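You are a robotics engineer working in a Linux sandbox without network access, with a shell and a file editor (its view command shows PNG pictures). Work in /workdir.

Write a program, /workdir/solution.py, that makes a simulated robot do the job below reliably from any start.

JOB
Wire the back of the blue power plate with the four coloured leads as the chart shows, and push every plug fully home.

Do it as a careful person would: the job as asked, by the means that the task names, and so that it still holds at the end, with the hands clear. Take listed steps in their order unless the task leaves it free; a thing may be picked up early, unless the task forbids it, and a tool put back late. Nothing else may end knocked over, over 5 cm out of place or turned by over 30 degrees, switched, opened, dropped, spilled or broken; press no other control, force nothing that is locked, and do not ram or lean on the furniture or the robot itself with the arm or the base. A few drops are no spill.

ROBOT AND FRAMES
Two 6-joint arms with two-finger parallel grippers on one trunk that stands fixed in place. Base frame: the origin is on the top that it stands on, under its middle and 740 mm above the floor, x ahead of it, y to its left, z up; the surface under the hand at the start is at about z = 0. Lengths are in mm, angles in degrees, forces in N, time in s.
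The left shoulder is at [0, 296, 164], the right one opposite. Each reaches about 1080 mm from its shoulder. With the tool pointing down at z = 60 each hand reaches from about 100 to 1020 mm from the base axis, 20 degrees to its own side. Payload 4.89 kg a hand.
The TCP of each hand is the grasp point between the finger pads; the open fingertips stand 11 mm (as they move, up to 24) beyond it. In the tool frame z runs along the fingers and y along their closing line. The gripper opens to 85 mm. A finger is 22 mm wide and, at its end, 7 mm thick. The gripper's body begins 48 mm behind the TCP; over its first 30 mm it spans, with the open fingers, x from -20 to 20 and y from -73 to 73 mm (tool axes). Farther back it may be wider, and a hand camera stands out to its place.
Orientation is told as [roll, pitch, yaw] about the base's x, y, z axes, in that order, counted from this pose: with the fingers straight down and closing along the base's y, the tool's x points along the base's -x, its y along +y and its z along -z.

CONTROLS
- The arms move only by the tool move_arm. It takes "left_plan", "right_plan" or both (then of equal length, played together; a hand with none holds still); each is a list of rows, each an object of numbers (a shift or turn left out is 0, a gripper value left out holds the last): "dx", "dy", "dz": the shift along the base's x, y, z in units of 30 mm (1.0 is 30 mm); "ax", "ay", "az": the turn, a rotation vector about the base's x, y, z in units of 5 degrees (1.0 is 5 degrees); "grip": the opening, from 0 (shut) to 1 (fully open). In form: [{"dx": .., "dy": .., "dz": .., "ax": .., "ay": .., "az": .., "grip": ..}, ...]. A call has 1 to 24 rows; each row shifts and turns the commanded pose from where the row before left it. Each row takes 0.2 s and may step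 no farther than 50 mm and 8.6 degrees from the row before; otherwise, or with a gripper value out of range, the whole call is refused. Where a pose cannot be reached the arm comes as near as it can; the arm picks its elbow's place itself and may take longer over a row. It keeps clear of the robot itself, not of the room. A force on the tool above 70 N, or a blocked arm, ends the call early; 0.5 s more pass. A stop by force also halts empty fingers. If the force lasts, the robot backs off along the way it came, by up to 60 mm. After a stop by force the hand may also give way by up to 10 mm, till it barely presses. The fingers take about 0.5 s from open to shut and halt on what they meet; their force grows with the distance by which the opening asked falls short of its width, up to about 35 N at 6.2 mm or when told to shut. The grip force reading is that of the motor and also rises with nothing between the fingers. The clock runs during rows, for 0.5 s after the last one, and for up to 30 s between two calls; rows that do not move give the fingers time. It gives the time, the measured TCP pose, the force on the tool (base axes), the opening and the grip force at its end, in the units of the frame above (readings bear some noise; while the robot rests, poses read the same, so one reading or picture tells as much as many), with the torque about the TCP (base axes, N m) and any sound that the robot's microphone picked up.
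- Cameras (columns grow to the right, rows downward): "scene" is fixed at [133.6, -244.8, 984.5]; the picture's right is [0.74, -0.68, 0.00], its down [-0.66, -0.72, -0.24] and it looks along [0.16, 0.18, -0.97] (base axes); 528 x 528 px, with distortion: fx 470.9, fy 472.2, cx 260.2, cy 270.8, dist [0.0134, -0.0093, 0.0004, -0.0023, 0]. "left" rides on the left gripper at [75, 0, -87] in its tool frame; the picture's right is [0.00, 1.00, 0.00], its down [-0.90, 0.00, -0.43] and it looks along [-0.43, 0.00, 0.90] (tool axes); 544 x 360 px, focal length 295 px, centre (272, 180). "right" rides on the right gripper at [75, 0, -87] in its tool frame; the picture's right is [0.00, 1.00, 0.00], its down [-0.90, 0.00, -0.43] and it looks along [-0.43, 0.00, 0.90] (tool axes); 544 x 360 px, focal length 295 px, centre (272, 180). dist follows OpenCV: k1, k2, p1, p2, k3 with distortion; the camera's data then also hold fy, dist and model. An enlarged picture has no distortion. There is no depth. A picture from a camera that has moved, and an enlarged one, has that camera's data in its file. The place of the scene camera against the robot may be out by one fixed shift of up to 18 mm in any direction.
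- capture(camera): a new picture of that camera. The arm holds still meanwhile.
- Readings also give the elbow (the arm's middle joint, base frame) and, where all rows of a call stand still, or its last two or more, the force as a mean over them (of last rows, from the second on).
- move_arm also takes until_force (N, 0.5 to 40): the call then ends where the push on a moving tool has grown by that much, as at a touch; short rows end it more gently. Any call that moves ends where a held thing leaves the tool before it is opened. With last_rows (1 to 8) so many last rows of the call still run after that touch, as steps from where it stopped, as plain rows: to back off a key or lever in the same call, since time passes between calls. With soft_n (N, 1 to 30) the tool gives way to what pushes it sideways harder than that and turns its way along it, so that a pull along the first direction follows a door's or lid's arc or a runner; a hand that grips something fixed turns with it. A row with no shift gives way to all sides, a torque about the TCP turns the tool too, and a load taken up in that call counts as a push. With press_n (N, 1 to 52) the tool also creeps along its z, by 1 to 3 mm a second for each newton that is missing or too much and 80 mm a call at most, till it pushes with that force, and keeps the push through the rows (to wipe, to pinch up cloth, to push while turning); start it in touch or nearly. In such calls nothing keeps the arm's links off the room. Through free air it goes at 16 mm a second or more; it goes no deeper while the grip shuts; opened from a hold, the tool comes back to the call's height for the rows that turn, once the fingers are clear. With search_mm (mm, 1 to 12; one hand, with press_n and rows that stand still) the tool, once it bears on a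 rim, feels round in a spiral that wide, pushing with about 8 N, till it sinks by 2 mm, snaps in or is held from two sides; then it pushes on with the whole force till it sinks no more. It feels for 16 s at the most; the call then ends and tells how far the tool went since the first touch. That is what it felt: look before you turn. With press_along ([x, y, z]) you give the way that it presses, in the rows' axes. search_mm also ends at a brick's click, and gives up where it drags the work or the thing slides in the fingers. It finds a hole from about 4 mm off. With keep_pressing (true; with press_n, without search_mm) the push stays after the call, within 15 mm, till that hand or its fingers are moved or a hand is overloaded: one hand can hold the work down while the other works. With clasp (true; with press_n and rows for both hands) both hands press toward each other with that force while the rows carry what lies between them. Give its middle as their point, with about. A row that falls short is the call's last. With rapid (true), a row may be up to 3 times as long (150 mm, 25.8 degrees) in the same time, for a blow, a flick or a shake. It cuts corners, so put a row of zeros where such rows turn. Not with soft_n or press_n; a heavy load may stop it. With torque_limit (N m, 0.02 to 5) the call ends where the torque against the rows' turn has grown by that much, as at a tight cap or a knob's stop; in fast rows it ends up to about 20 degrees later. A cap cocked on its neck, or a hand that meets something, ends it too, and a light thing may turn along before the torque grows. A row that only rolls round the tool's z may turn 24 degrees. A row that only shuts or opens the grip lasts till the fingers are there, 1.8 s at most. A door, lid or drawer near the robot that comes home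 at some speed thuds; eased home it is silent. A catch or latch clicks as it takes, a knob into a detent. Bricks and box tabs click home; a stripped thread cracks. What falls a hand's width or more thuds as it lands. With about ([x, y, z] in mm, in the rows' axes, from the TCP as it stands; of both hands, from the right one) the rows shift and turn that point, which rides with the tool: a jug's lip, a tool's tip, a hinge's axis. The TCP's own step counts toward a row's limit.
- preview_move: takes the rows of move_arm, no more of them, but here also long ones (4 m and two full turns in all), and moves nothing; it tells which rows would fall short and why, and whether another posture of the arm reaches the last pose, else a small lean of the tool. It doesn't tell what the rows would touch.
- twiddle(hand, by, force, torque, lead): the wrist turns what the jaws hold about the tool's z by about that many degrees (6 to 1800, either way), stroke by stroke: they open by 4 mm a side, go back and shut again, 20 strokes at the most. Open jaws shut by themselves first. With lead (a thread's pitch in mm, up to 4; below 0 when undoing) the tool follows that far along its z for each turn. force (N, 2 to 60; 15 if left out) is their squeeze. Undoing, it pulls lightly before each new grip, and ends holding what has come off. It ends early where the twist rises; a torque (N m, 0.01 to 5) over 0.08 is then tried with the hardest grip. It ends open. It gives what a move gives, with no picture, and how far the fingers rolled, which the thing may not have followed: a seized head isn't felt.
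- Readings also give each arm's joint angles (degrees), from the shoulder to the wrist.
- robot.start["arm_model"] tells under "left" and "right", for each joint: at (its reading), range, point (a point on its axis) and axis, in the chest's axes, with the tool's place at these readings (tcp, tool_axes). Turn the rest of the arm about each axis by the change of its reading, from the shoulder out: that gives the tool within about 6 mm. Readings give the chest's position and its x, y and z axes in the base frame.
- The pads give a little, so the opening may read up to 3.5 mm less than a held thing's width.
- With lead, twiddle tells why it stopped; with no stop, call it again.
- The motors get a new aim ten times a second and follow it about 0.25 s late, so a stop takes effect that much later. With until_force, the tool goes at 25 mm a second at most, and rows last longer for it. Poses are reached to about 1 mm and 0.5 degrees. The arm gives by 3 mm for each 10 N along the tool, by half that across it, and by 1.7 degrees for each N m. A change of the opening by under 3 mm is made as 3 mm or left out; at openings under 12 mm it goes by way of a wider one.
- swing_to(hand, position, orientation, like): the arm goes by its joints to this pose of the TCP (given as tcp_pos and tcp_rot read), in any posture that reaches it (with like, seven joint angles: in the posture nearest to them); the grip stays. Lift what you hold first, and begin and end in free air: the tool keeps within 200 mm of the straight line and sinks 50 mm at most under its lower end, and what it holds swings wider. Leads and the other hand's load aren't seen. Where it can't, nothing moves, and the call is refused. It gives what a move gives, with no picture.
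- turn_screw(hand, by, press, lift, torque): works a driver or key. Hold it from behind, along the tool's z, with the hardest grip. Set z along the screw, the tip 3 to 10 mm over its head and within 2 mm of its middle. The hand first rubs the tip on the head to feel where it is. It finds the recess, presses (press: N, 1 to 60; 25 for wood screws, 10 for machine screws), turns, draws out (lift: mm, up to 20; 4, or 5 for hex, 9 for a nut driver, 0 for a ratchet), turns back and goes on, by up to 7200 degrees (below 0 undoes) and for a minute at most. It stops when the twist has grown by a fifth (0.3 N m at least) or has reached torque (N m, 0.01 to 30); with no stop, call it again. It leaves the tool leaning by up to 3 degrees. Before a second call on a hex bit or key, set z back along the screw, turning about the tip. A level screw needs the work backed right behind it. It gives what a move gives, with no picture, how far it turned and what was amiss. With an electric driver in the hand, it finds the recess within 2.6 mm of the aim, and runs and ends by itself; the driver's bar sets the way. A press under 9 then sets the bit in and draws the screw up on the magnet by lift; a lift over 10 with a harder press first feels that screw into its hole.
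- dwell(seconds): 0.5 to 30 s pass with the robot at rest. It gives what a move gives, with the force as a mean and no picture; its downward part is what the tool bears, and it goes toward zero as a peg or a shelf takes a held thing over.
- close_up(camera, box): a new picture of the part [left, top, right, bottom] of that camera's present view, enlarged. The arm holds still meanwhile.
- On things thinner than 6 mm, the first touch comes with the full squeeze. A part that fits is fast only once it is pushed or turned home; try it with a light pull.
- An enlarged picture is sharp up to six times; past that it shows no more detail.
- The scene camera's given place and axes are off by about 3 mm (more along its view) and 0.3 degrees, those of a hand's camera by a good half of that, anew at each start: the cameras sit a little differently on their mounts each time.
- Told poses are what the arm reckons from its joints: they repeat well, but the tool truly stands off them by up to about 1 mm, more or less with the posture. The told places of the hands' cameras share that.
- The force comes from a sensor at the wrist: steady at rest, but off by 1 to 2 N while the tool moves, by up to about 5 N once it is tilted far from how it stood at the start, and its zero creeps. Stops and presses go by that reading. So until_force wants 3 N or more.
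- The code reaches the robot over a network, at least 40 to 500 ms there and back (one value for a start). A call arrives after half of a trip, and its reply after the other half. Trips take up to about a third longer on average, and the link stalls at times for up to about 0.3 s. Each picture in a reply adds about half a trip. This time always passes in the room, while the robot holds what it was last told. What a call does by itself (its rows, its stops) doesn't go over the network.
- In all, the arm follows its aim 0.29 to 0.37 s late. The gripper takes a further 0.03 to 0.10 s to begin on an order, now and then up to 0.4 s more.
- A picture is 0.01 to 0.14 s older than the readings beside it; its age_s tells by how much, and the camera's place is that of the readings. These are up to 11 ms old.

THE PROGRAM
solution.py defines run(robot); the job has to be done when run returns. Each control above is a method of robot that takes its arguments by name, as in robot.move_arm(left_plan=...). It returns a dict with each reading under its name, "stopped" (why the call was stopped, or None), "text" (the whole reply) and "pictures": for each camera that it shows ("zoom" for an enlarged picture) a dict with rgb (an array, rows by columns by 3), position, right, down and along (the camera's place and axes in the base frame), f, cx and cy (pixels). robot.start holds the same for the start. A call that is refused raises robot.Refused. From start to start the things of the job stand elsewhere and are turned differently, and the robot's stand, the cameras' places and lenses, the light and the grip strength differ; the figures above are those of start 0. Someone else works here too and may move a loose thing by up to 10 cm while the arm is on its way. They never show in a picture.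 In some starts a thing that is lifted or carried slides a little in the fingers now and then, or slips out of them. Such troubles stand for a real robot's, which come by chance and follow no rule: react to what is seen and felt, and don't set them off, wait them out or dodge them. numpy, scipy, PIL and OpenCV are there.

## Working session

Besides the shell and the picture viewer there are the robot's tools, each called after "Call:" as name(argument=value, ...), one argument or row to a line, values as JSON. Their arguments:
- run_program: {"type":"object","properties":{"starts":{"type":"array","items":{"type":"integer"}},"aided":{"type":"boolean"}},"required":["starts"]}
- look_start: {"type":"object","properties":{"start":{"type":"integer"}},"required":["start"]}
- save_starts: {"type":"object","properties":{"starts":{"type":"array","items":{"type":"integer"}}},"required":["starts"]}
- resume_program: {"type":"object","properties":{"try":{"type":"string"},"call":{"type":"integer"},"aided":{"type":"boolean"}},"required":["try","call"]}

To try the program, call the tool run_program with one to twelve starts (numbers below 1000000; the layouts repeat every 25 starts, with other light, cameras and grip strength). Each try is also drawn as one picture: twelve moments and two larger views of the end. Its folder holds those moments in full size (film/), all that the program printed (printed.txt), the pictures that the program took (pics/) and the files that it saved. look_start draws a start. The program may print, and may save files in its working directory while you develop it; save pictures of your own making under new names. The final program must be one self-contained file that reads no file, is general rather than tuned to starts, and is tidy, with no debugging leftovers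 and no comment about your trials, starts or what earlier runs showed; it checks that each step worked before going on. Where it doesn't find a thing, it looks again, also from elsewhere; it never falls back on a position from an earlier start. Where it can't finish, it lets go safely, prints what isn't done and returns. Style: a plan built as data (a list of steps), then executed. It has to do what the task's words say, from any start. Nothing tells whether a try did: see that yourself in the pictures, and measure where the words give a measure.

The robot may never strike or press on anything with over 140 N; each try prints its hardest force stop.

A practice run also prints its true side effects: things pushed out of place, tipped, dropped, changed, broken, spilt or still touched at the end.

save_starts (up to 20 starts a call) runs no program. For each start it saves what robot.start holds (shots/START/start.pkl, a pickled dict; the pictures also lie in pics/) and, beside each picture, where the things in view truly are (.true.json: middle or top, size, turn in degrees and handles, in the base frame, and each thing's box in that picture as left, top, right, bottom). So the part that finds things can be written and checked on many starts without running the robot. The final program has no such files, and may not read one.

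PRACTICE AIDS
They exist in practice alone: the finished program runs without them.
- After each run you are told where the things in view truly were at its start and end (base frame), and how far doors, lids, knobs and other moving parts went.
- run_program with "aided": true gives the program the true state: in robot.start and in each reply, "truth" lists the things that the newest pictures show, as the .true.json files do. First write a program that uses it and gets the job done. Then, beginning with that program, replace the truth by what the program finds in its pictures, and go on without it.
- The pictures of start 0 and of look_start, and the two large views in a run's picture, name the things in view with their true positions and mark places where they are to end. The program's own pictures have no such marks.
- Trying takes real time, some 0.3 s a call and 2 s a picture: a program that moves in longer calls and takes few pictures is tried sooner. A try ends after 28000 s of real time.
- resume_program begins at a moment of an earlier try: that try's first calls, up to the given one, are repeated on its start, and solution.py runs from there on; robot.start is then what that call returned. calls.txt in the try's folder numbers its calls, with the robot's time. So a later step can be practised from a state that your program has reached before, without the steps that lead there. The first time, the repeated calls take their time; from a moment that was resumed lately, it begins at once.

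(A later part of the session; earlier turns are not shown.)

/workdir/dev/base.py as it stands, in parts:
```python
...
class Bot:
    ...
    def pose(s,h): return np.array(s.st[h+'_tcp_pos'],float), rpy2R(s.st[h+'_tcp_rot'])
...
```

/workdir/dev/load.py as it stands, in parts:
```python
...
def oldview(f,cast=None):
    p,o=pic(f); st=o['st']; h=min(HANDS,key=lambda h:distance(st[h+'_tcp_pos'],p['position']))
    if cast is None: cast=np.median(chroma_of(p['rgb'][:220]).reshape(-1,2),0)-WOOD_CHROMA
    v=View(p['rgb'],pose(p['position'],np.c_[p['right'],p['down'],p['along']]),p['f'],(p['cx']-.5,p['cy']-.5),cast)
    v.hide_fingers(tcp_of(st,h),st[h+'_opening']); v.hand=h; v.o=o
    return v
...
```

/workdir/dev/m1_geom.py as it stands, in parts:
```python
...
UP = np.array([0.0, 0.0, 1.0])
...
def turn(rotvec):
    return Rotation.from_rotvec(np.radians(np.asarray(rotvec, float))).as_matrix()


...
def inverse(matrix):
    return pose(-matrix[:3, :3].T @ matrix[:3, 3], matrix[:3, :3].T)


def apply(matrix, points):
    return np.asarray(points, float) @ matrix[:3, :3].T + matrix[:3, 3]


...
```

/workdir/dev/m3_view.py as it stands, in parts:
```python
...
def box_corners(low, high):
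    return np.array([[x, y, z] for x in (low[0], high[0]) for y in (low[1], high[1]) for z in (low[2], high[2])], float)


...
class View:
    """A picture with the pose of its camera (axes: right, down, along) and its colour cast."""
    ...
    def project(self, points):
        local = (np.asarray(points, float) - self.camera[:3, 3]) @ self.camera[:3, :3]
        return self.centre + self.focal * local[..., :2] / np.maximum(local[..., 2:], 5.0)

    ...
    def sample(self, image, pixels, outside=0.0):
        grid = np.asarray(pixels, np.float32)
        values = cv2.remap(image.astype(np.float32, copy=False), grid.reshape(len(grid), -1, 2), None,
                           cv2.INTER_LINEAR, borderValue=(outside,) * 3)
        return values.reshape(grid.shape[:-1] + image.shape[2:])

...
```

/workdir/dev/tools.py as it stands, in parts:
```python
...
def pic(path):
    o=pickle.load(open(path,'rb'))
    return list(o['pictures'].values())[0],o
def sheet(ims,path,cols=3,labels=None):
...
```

Call:
resume_program(
  try="008_start0",
  call=20,
)

```text
start 0: the program ran to its end; ended at 41 s after 7 calls; force stops 0; side effects: pw yellow lead a is still touched; picture: runs/012_start0/film.png
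truly, at the start (base frame, mm): red lead middle [398.0, 97.0, 21.0]; red plug middle [449.0, 59.0, 6.0], turned 16.0 degrees; red plug middle [392.0, 153.0, 6.0], turned 3.0 degrees; green lead middle [390.0, -192.0, 19.0]; green plug middle [269.0, -142.0, 6.0], turned 120.0 degrees; green plug middle [498.0, -106.0, 6.0], turned -138.0 degrees; yellow lead middle [283.0, -207.0, 5.0]; yellow plug middle [317.0, -323.0, 6.0], turned 31.0 degrees; yellow plug middle [219.0, -138.0, 6.0], turned 122.0 degrees; black lead middle [469.0, -302.0, 3.0]; black plug middle [484.0, -166.0, 6.0], turned 1.0 degrees; black plug middle [429.0, -432.0, 7.0], turned 162.0 degrees; wiring chart middle [651.0, -77.0, 133.0], turned -85.0 degrees; clamped power plate middle [371.0, -103.0, 25.0], turned -87.0 degrees; light bulb middle [444.0, 284.0, 41.0], turned -84.0 degrees
truly, at the end (base frame, mm): red lead middle [398.0, 97.0, 21.0]; red plug middle [449.0, 59.0, 6.0], turned 16.0 degrees; red plug middle [392.0, 153.0, 6.0], turned 3.0 degrees; green lead middle [391.0, -191.0, 19.0]; green plug middle [285.0, -129.0, 6.0], turned 104.0 degrees; green plug middle [498.0, -106.0, 6.0], turned -140.0 degrees; yellow lead middle [289.0, -151.0, 337.0]; yellow plug middle [323.0, -114.0, 425.0], turned -28.0 degrees; yellow plug middle [291.0, -148.0, 233.0], turned -44.0 degrees; black lead middle [469.0, -302.0, 3.0]; black plug middle [484.0, -167.0, 6.0], turned -2.0 degrees; black plug middle [429.0, -432.0, 7.0], turned 162.0 degrees; light bulb middle [444.0, 284.0, 41.0], turned -84.0 degrees; shade ring middle [348.0, 239.0, 8.0], turned -84.0 degrees; clamped power plate middle [371.0, -103.0, 25.0], turned -87.0 degrees; lamp holder middle [350.0, 320.0, 24.0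], turned -84.0 degrees
```

```bash
cd /workdir/dev; cat ../runs/012_start0/log.txt; python3 -c "
from tools import *
sheet([pic('../runs/012_start0/e%d.pkl'%k)[0]['rgb'] for k in range(3)],'../v/a.png',3)
"
```

```text
[ -22.92  -13.84  119.36   -7.81   24.72 -130.33]
[-22.92 -13.84 119.36  -7.81  24.72  49.67]
[-14.49  -5.89 106.66   8.19  36.32  66.85]
36.0 right n=26 err [-0.4 -0.   0.8] [-0.04 -0.27 -0.06] F [-0.3, 1.8, -0.1] [-0.04, -0.01, 0.06] open 14.0 ['stops so far: 1, the hardest at 70 N']
40.6 left n=15 err [ 0.3  -0.25  0.6 ] [-0.03  0.15 -0.01] F [-2.1, 1.2, -1.6] [-0.33, -0.18, 0.22] open 85.0 ['stops so far: 1, the hardest at 70 N']
```

View /workdir/v/a.png

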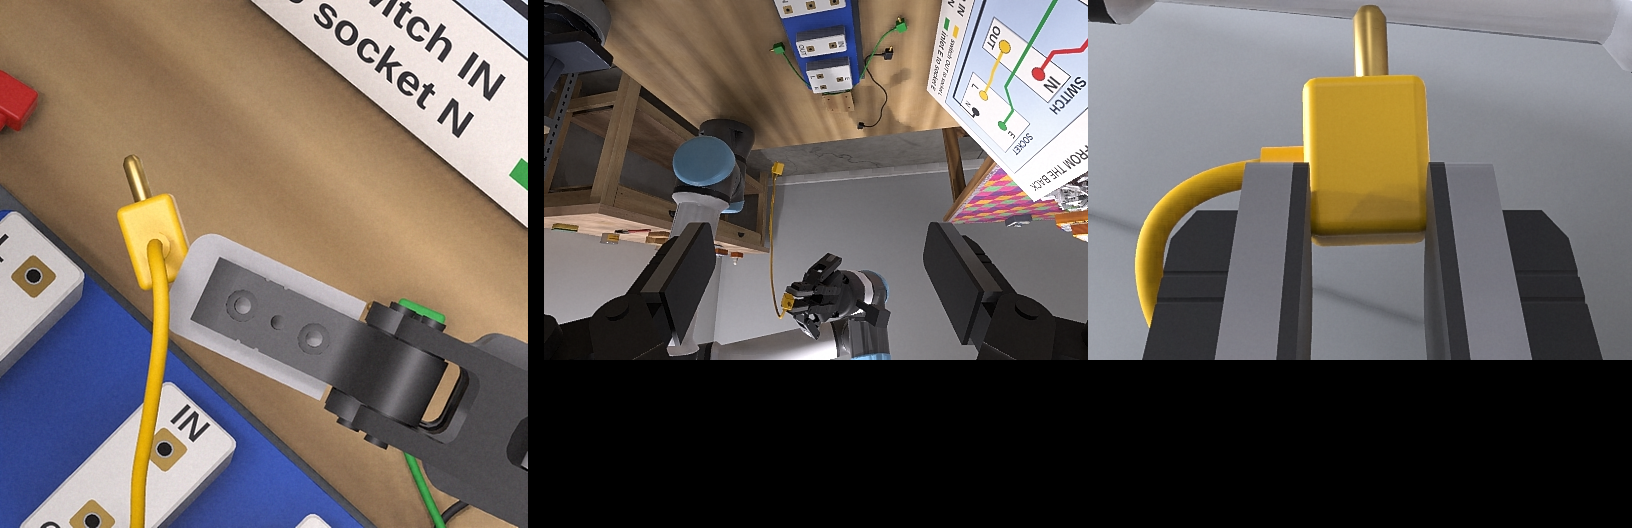

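```bash
cd /workdir/dev; ls ../runs/007_start17; python3 -c "
from tools import *
import glob
ims=[pic(f)[0]['rgb'] for f in sorted(glob.glob('../runs/007_start17/r*.pkl'))]
ims+= [np.array(Image.open('../shots/3/pics/000_scene.png').convert('RGB'))[168:]]
sheet(ims,'../v/a.png',3)
"
```

```text
calls.txt
film.png
log.txt
printed.txt
r0.pkl
r1.pkl
r2.pkl
r3.pkl
r4.pkl
solution.py
```

View /workdir/v/a.png

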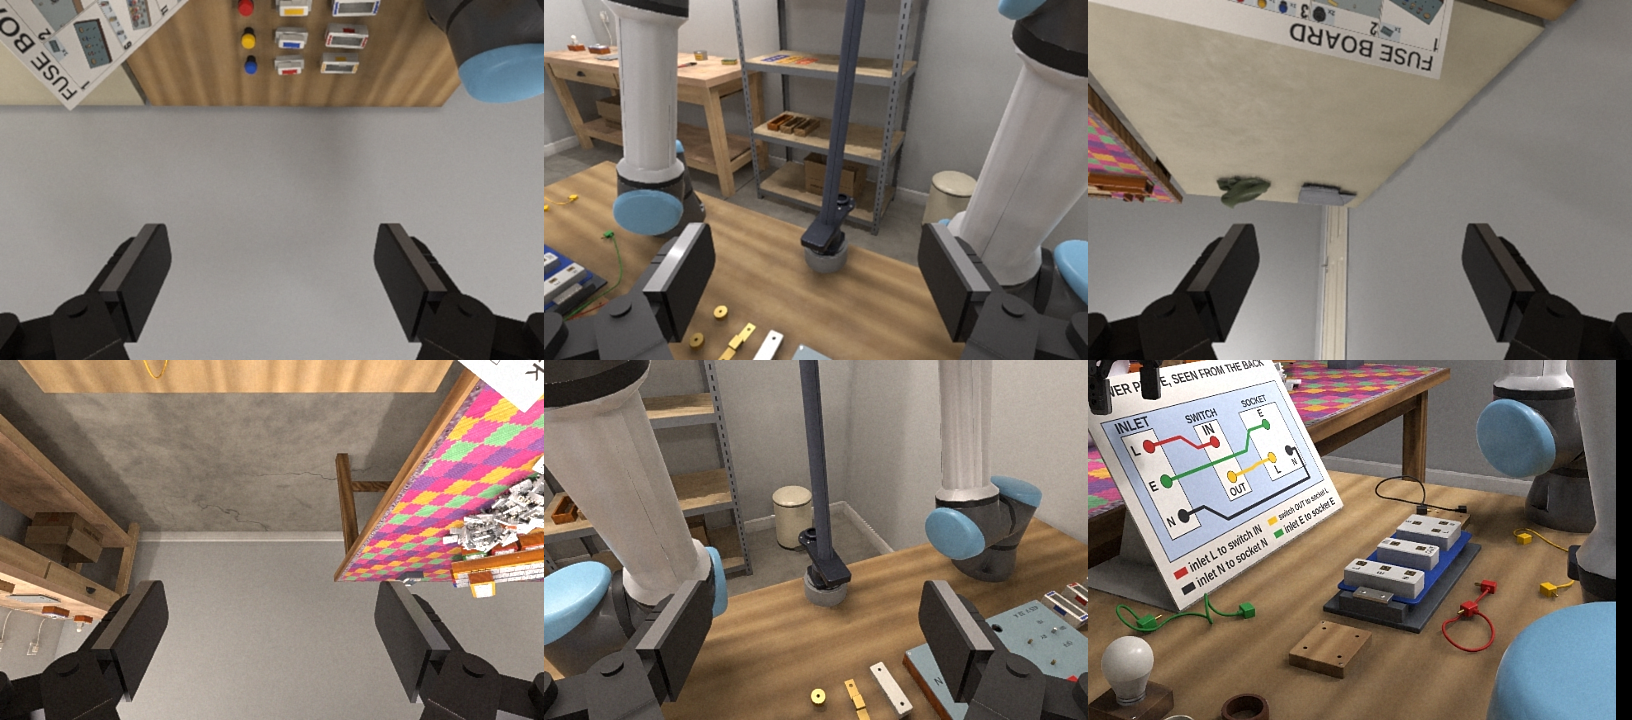

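View /workdir/runs/010_start0/film.png

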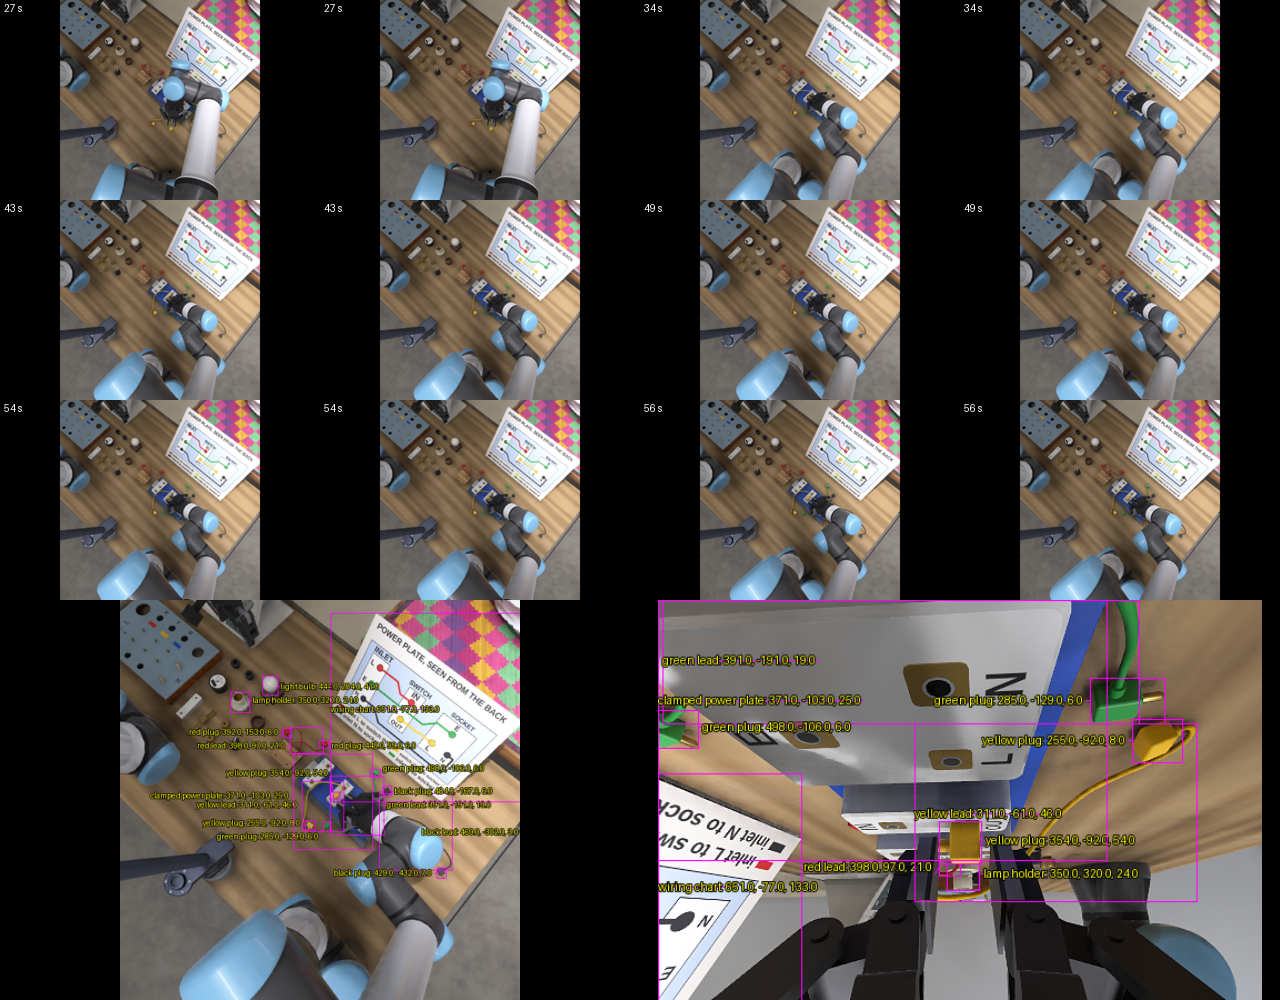

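```bash
cd /workdir/dev; ls ../runs/003_start0; cat > t_plate0.py <<'E'
from load import *
SOCK=np.array([[-88,32],[-88,0],[-88,-32],[-12,18],[-12,-18],[72,18],[56,-16],[88,-16]],float)
def rect(v,P,z,ur=(-240,240),vr=(-80,80),s=3):
    u,w=np.meshgrid(np.arange(ur[0],ur[1],1/s),np.arange(vr[1],vr[0],-1/s))
    return v.sample(v.rgb,v.project(apply(P,np.dstack([u,w,0*u+z])))).astype(np.uint8)
if __name__=='__main__':
    ims=[]
    for n in (2,3,8,15,17,20):
        T=pickle.load(open(f'../runs/006_start{n}/truth.pkl','rb')); t=[t for t in T if 'power plate' in t['name']][0]
        P=pose([*t['centre'][:2],0],turn(UP*t['yaw']))
        vs=[oldview(f) for f in sorted(glob.glob(f'../runs/006_start{n}/s?.pkl'))]
        v=vs[3] if len(vs)>3 else vs[-1]
        im=rect(v,P,15)
        for u in range(-240,240,20): cv2.line(im,((u+240)*3,0),((u+240)*3,12 if u%100 else 30),(255,0,0),1)
        for w in range(-80,80,20): cv2.line(im,(0,(80-w)*3),(20,(80-w)*3),(255,0,0),1)
        ims.append(cv2.resize(im,None,fx=2/3,fy=2/3)); print(n,apply(inverse(P),v.camera[:3,3]))
    sheet(ims,'../v/a.png',2)
E
python3 t_plate0.py
```

```text
a.pkl
b0.pkl
b1.pkl
c.pkl
calls.txt
d.pkl
e.pkl
f.pkl
film.png
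g.pkl
printed.txt
solution.py
2 [ -5.43 118.02 441.5 ]
3 [-32.29 112.6  439.5 ]
8 [-23.26 125.4  441.5 ]
15 [-31.19 109.46 441.6 ]
17 [ 35.5 116.  440.6]
20 [ 22.53 109.62 440.1 ]
```

View /workdir/v/a.png

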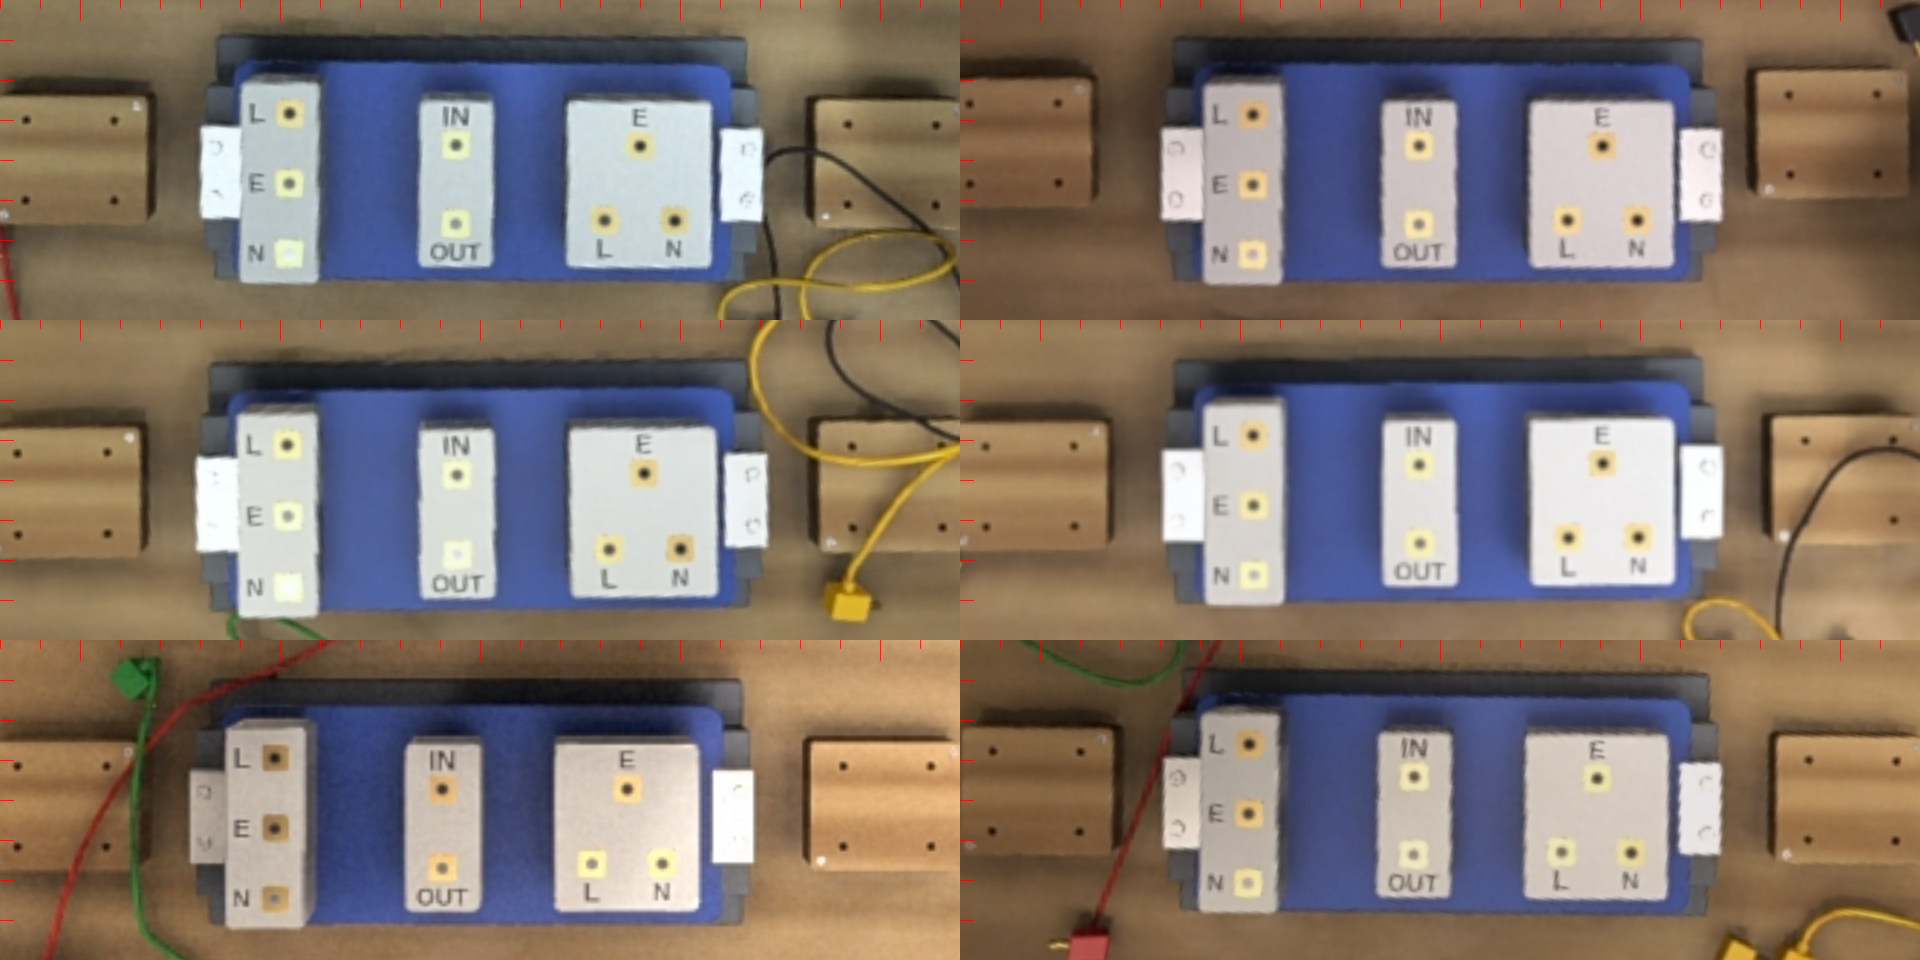

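```bash
cd /workdir/dev; cat > t_plate1.py <<'E'
from load import *
from PIL import Image
BOX=[((-135,-62,0),(135,62,8)),((-135,-40,0),(-115,40,26)),((115,-40,0),(135,40,26)),((-120,-52,26),(120,52,30)),((-135,-22,26),(-115,22,33)),((115,-22,26),(135,22,33)),
((-110,-45,30),(-74,45,50)),((-29,-38,30),(5,38,50)),((39,-37,30),(105,37,50)),((160,-32,0),(240,32,20)),((-240,-32,0),(-160,32,20))]
P=pose([371,-103,0],turn(UP*-87))
def over(v,P):
    im=cv2.resize(v.rgb,None,fx=2,fy=2,interpolation=cv2.INTER_CUBIC)
    for lo,hi in BOX:
        c=apply(P,box_corners(lo,hi)); q=v.project(c)*2+.5
        if ((c-v.camera[:3,3])@v.camera[:3,2]).min()<20: continue
        for i in range(8):
            for k in (1,2,4):
                if not i&k: cv2.line(im,tuple(q[i].astype(int)),tuple(q[i|k].astype(int)),(255,0,0),1)
    return im
ims=[]
for f in 'a b0 b1 c d e f g'.split():
    p,o=pic(f'../runs/003_start0/{f}.pkl'); print(f,p['position'],p['along'],p['f'])
    v=View(p['rgb'],pose(p['position'],np.c_[p['right'],p['down'],p['along']]),p['f'],(p['cx']-.5,p['cy']-.5))
    ims.append(over(v,P))
st=pickle.load(open('../shots/3/start.pkl','rb')); p=st['pictures']['scene']
import json; t=[t for t in json.load(open('../shots/3/pics/000_scene.true.json'))['things'] if 'power plate' in t['name']][0]
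v=View(p['rgb'],pose(p['position'],np.c_[p['right'],p['down'],p['along']]),p['f'],(p['cx']-.5,p['cy']-.5))
ims.append(over(v,pose([*t['centre'][:2],0],turn(UP*t['yaw'])))[336:])
sheet([cv2.resize(i,None,fx=.6,fy=.6,interpolation=cv2.INTER_AREA) for i in ims],'../v/a.png',3)
E
python3 t_plate1.py
```

```text
a [ 371.  -102.4  331. ] [ 0. -0. -1.] 295.1
b0 [ 371.  -102.6  331. ] [ 0. -0. -1.] 664.1
b1 [ 371.  -102.7  331. ] [ 0. -0. -1.] 664.1
c [ 317.1 -324.   170.9] [-0.    0.01 -1.  ] 295.1
d [ 317.2 -324.   171. ] [-0.    0.01 -1.  ] 1770.9
e [ 317.2 -323.9  171. ] [-0.    0.01 -1.  ] 1180.6
f [ 133.6 -244.8  984.5] [ 0.16  0.18 -0.97] 2822.9
g [ 317.2 -323.9  171. ] [-0.    0.01 -1.  ] 295.1Traceback (most recent call last):
  File "/workdir/dev/t_plate1.py", line 21, in <module>
    import json; t=[t for t in json.load(open('../shots/3/pics/000_scene.true.json'))['things'] if 'power plate' in t['name']][0]
                   ~~~~~~~~~~~~~~~~~~~~~~~~~~~~~~~~~~~~~~~~~~~~~~~~~~~~~~~~~~~~~~~~~~~~~~~~~~~~~~~~~~~~~~~~~~~~~~~~~~~~~~~~~~~^^^
IndexError: list index out of range
```

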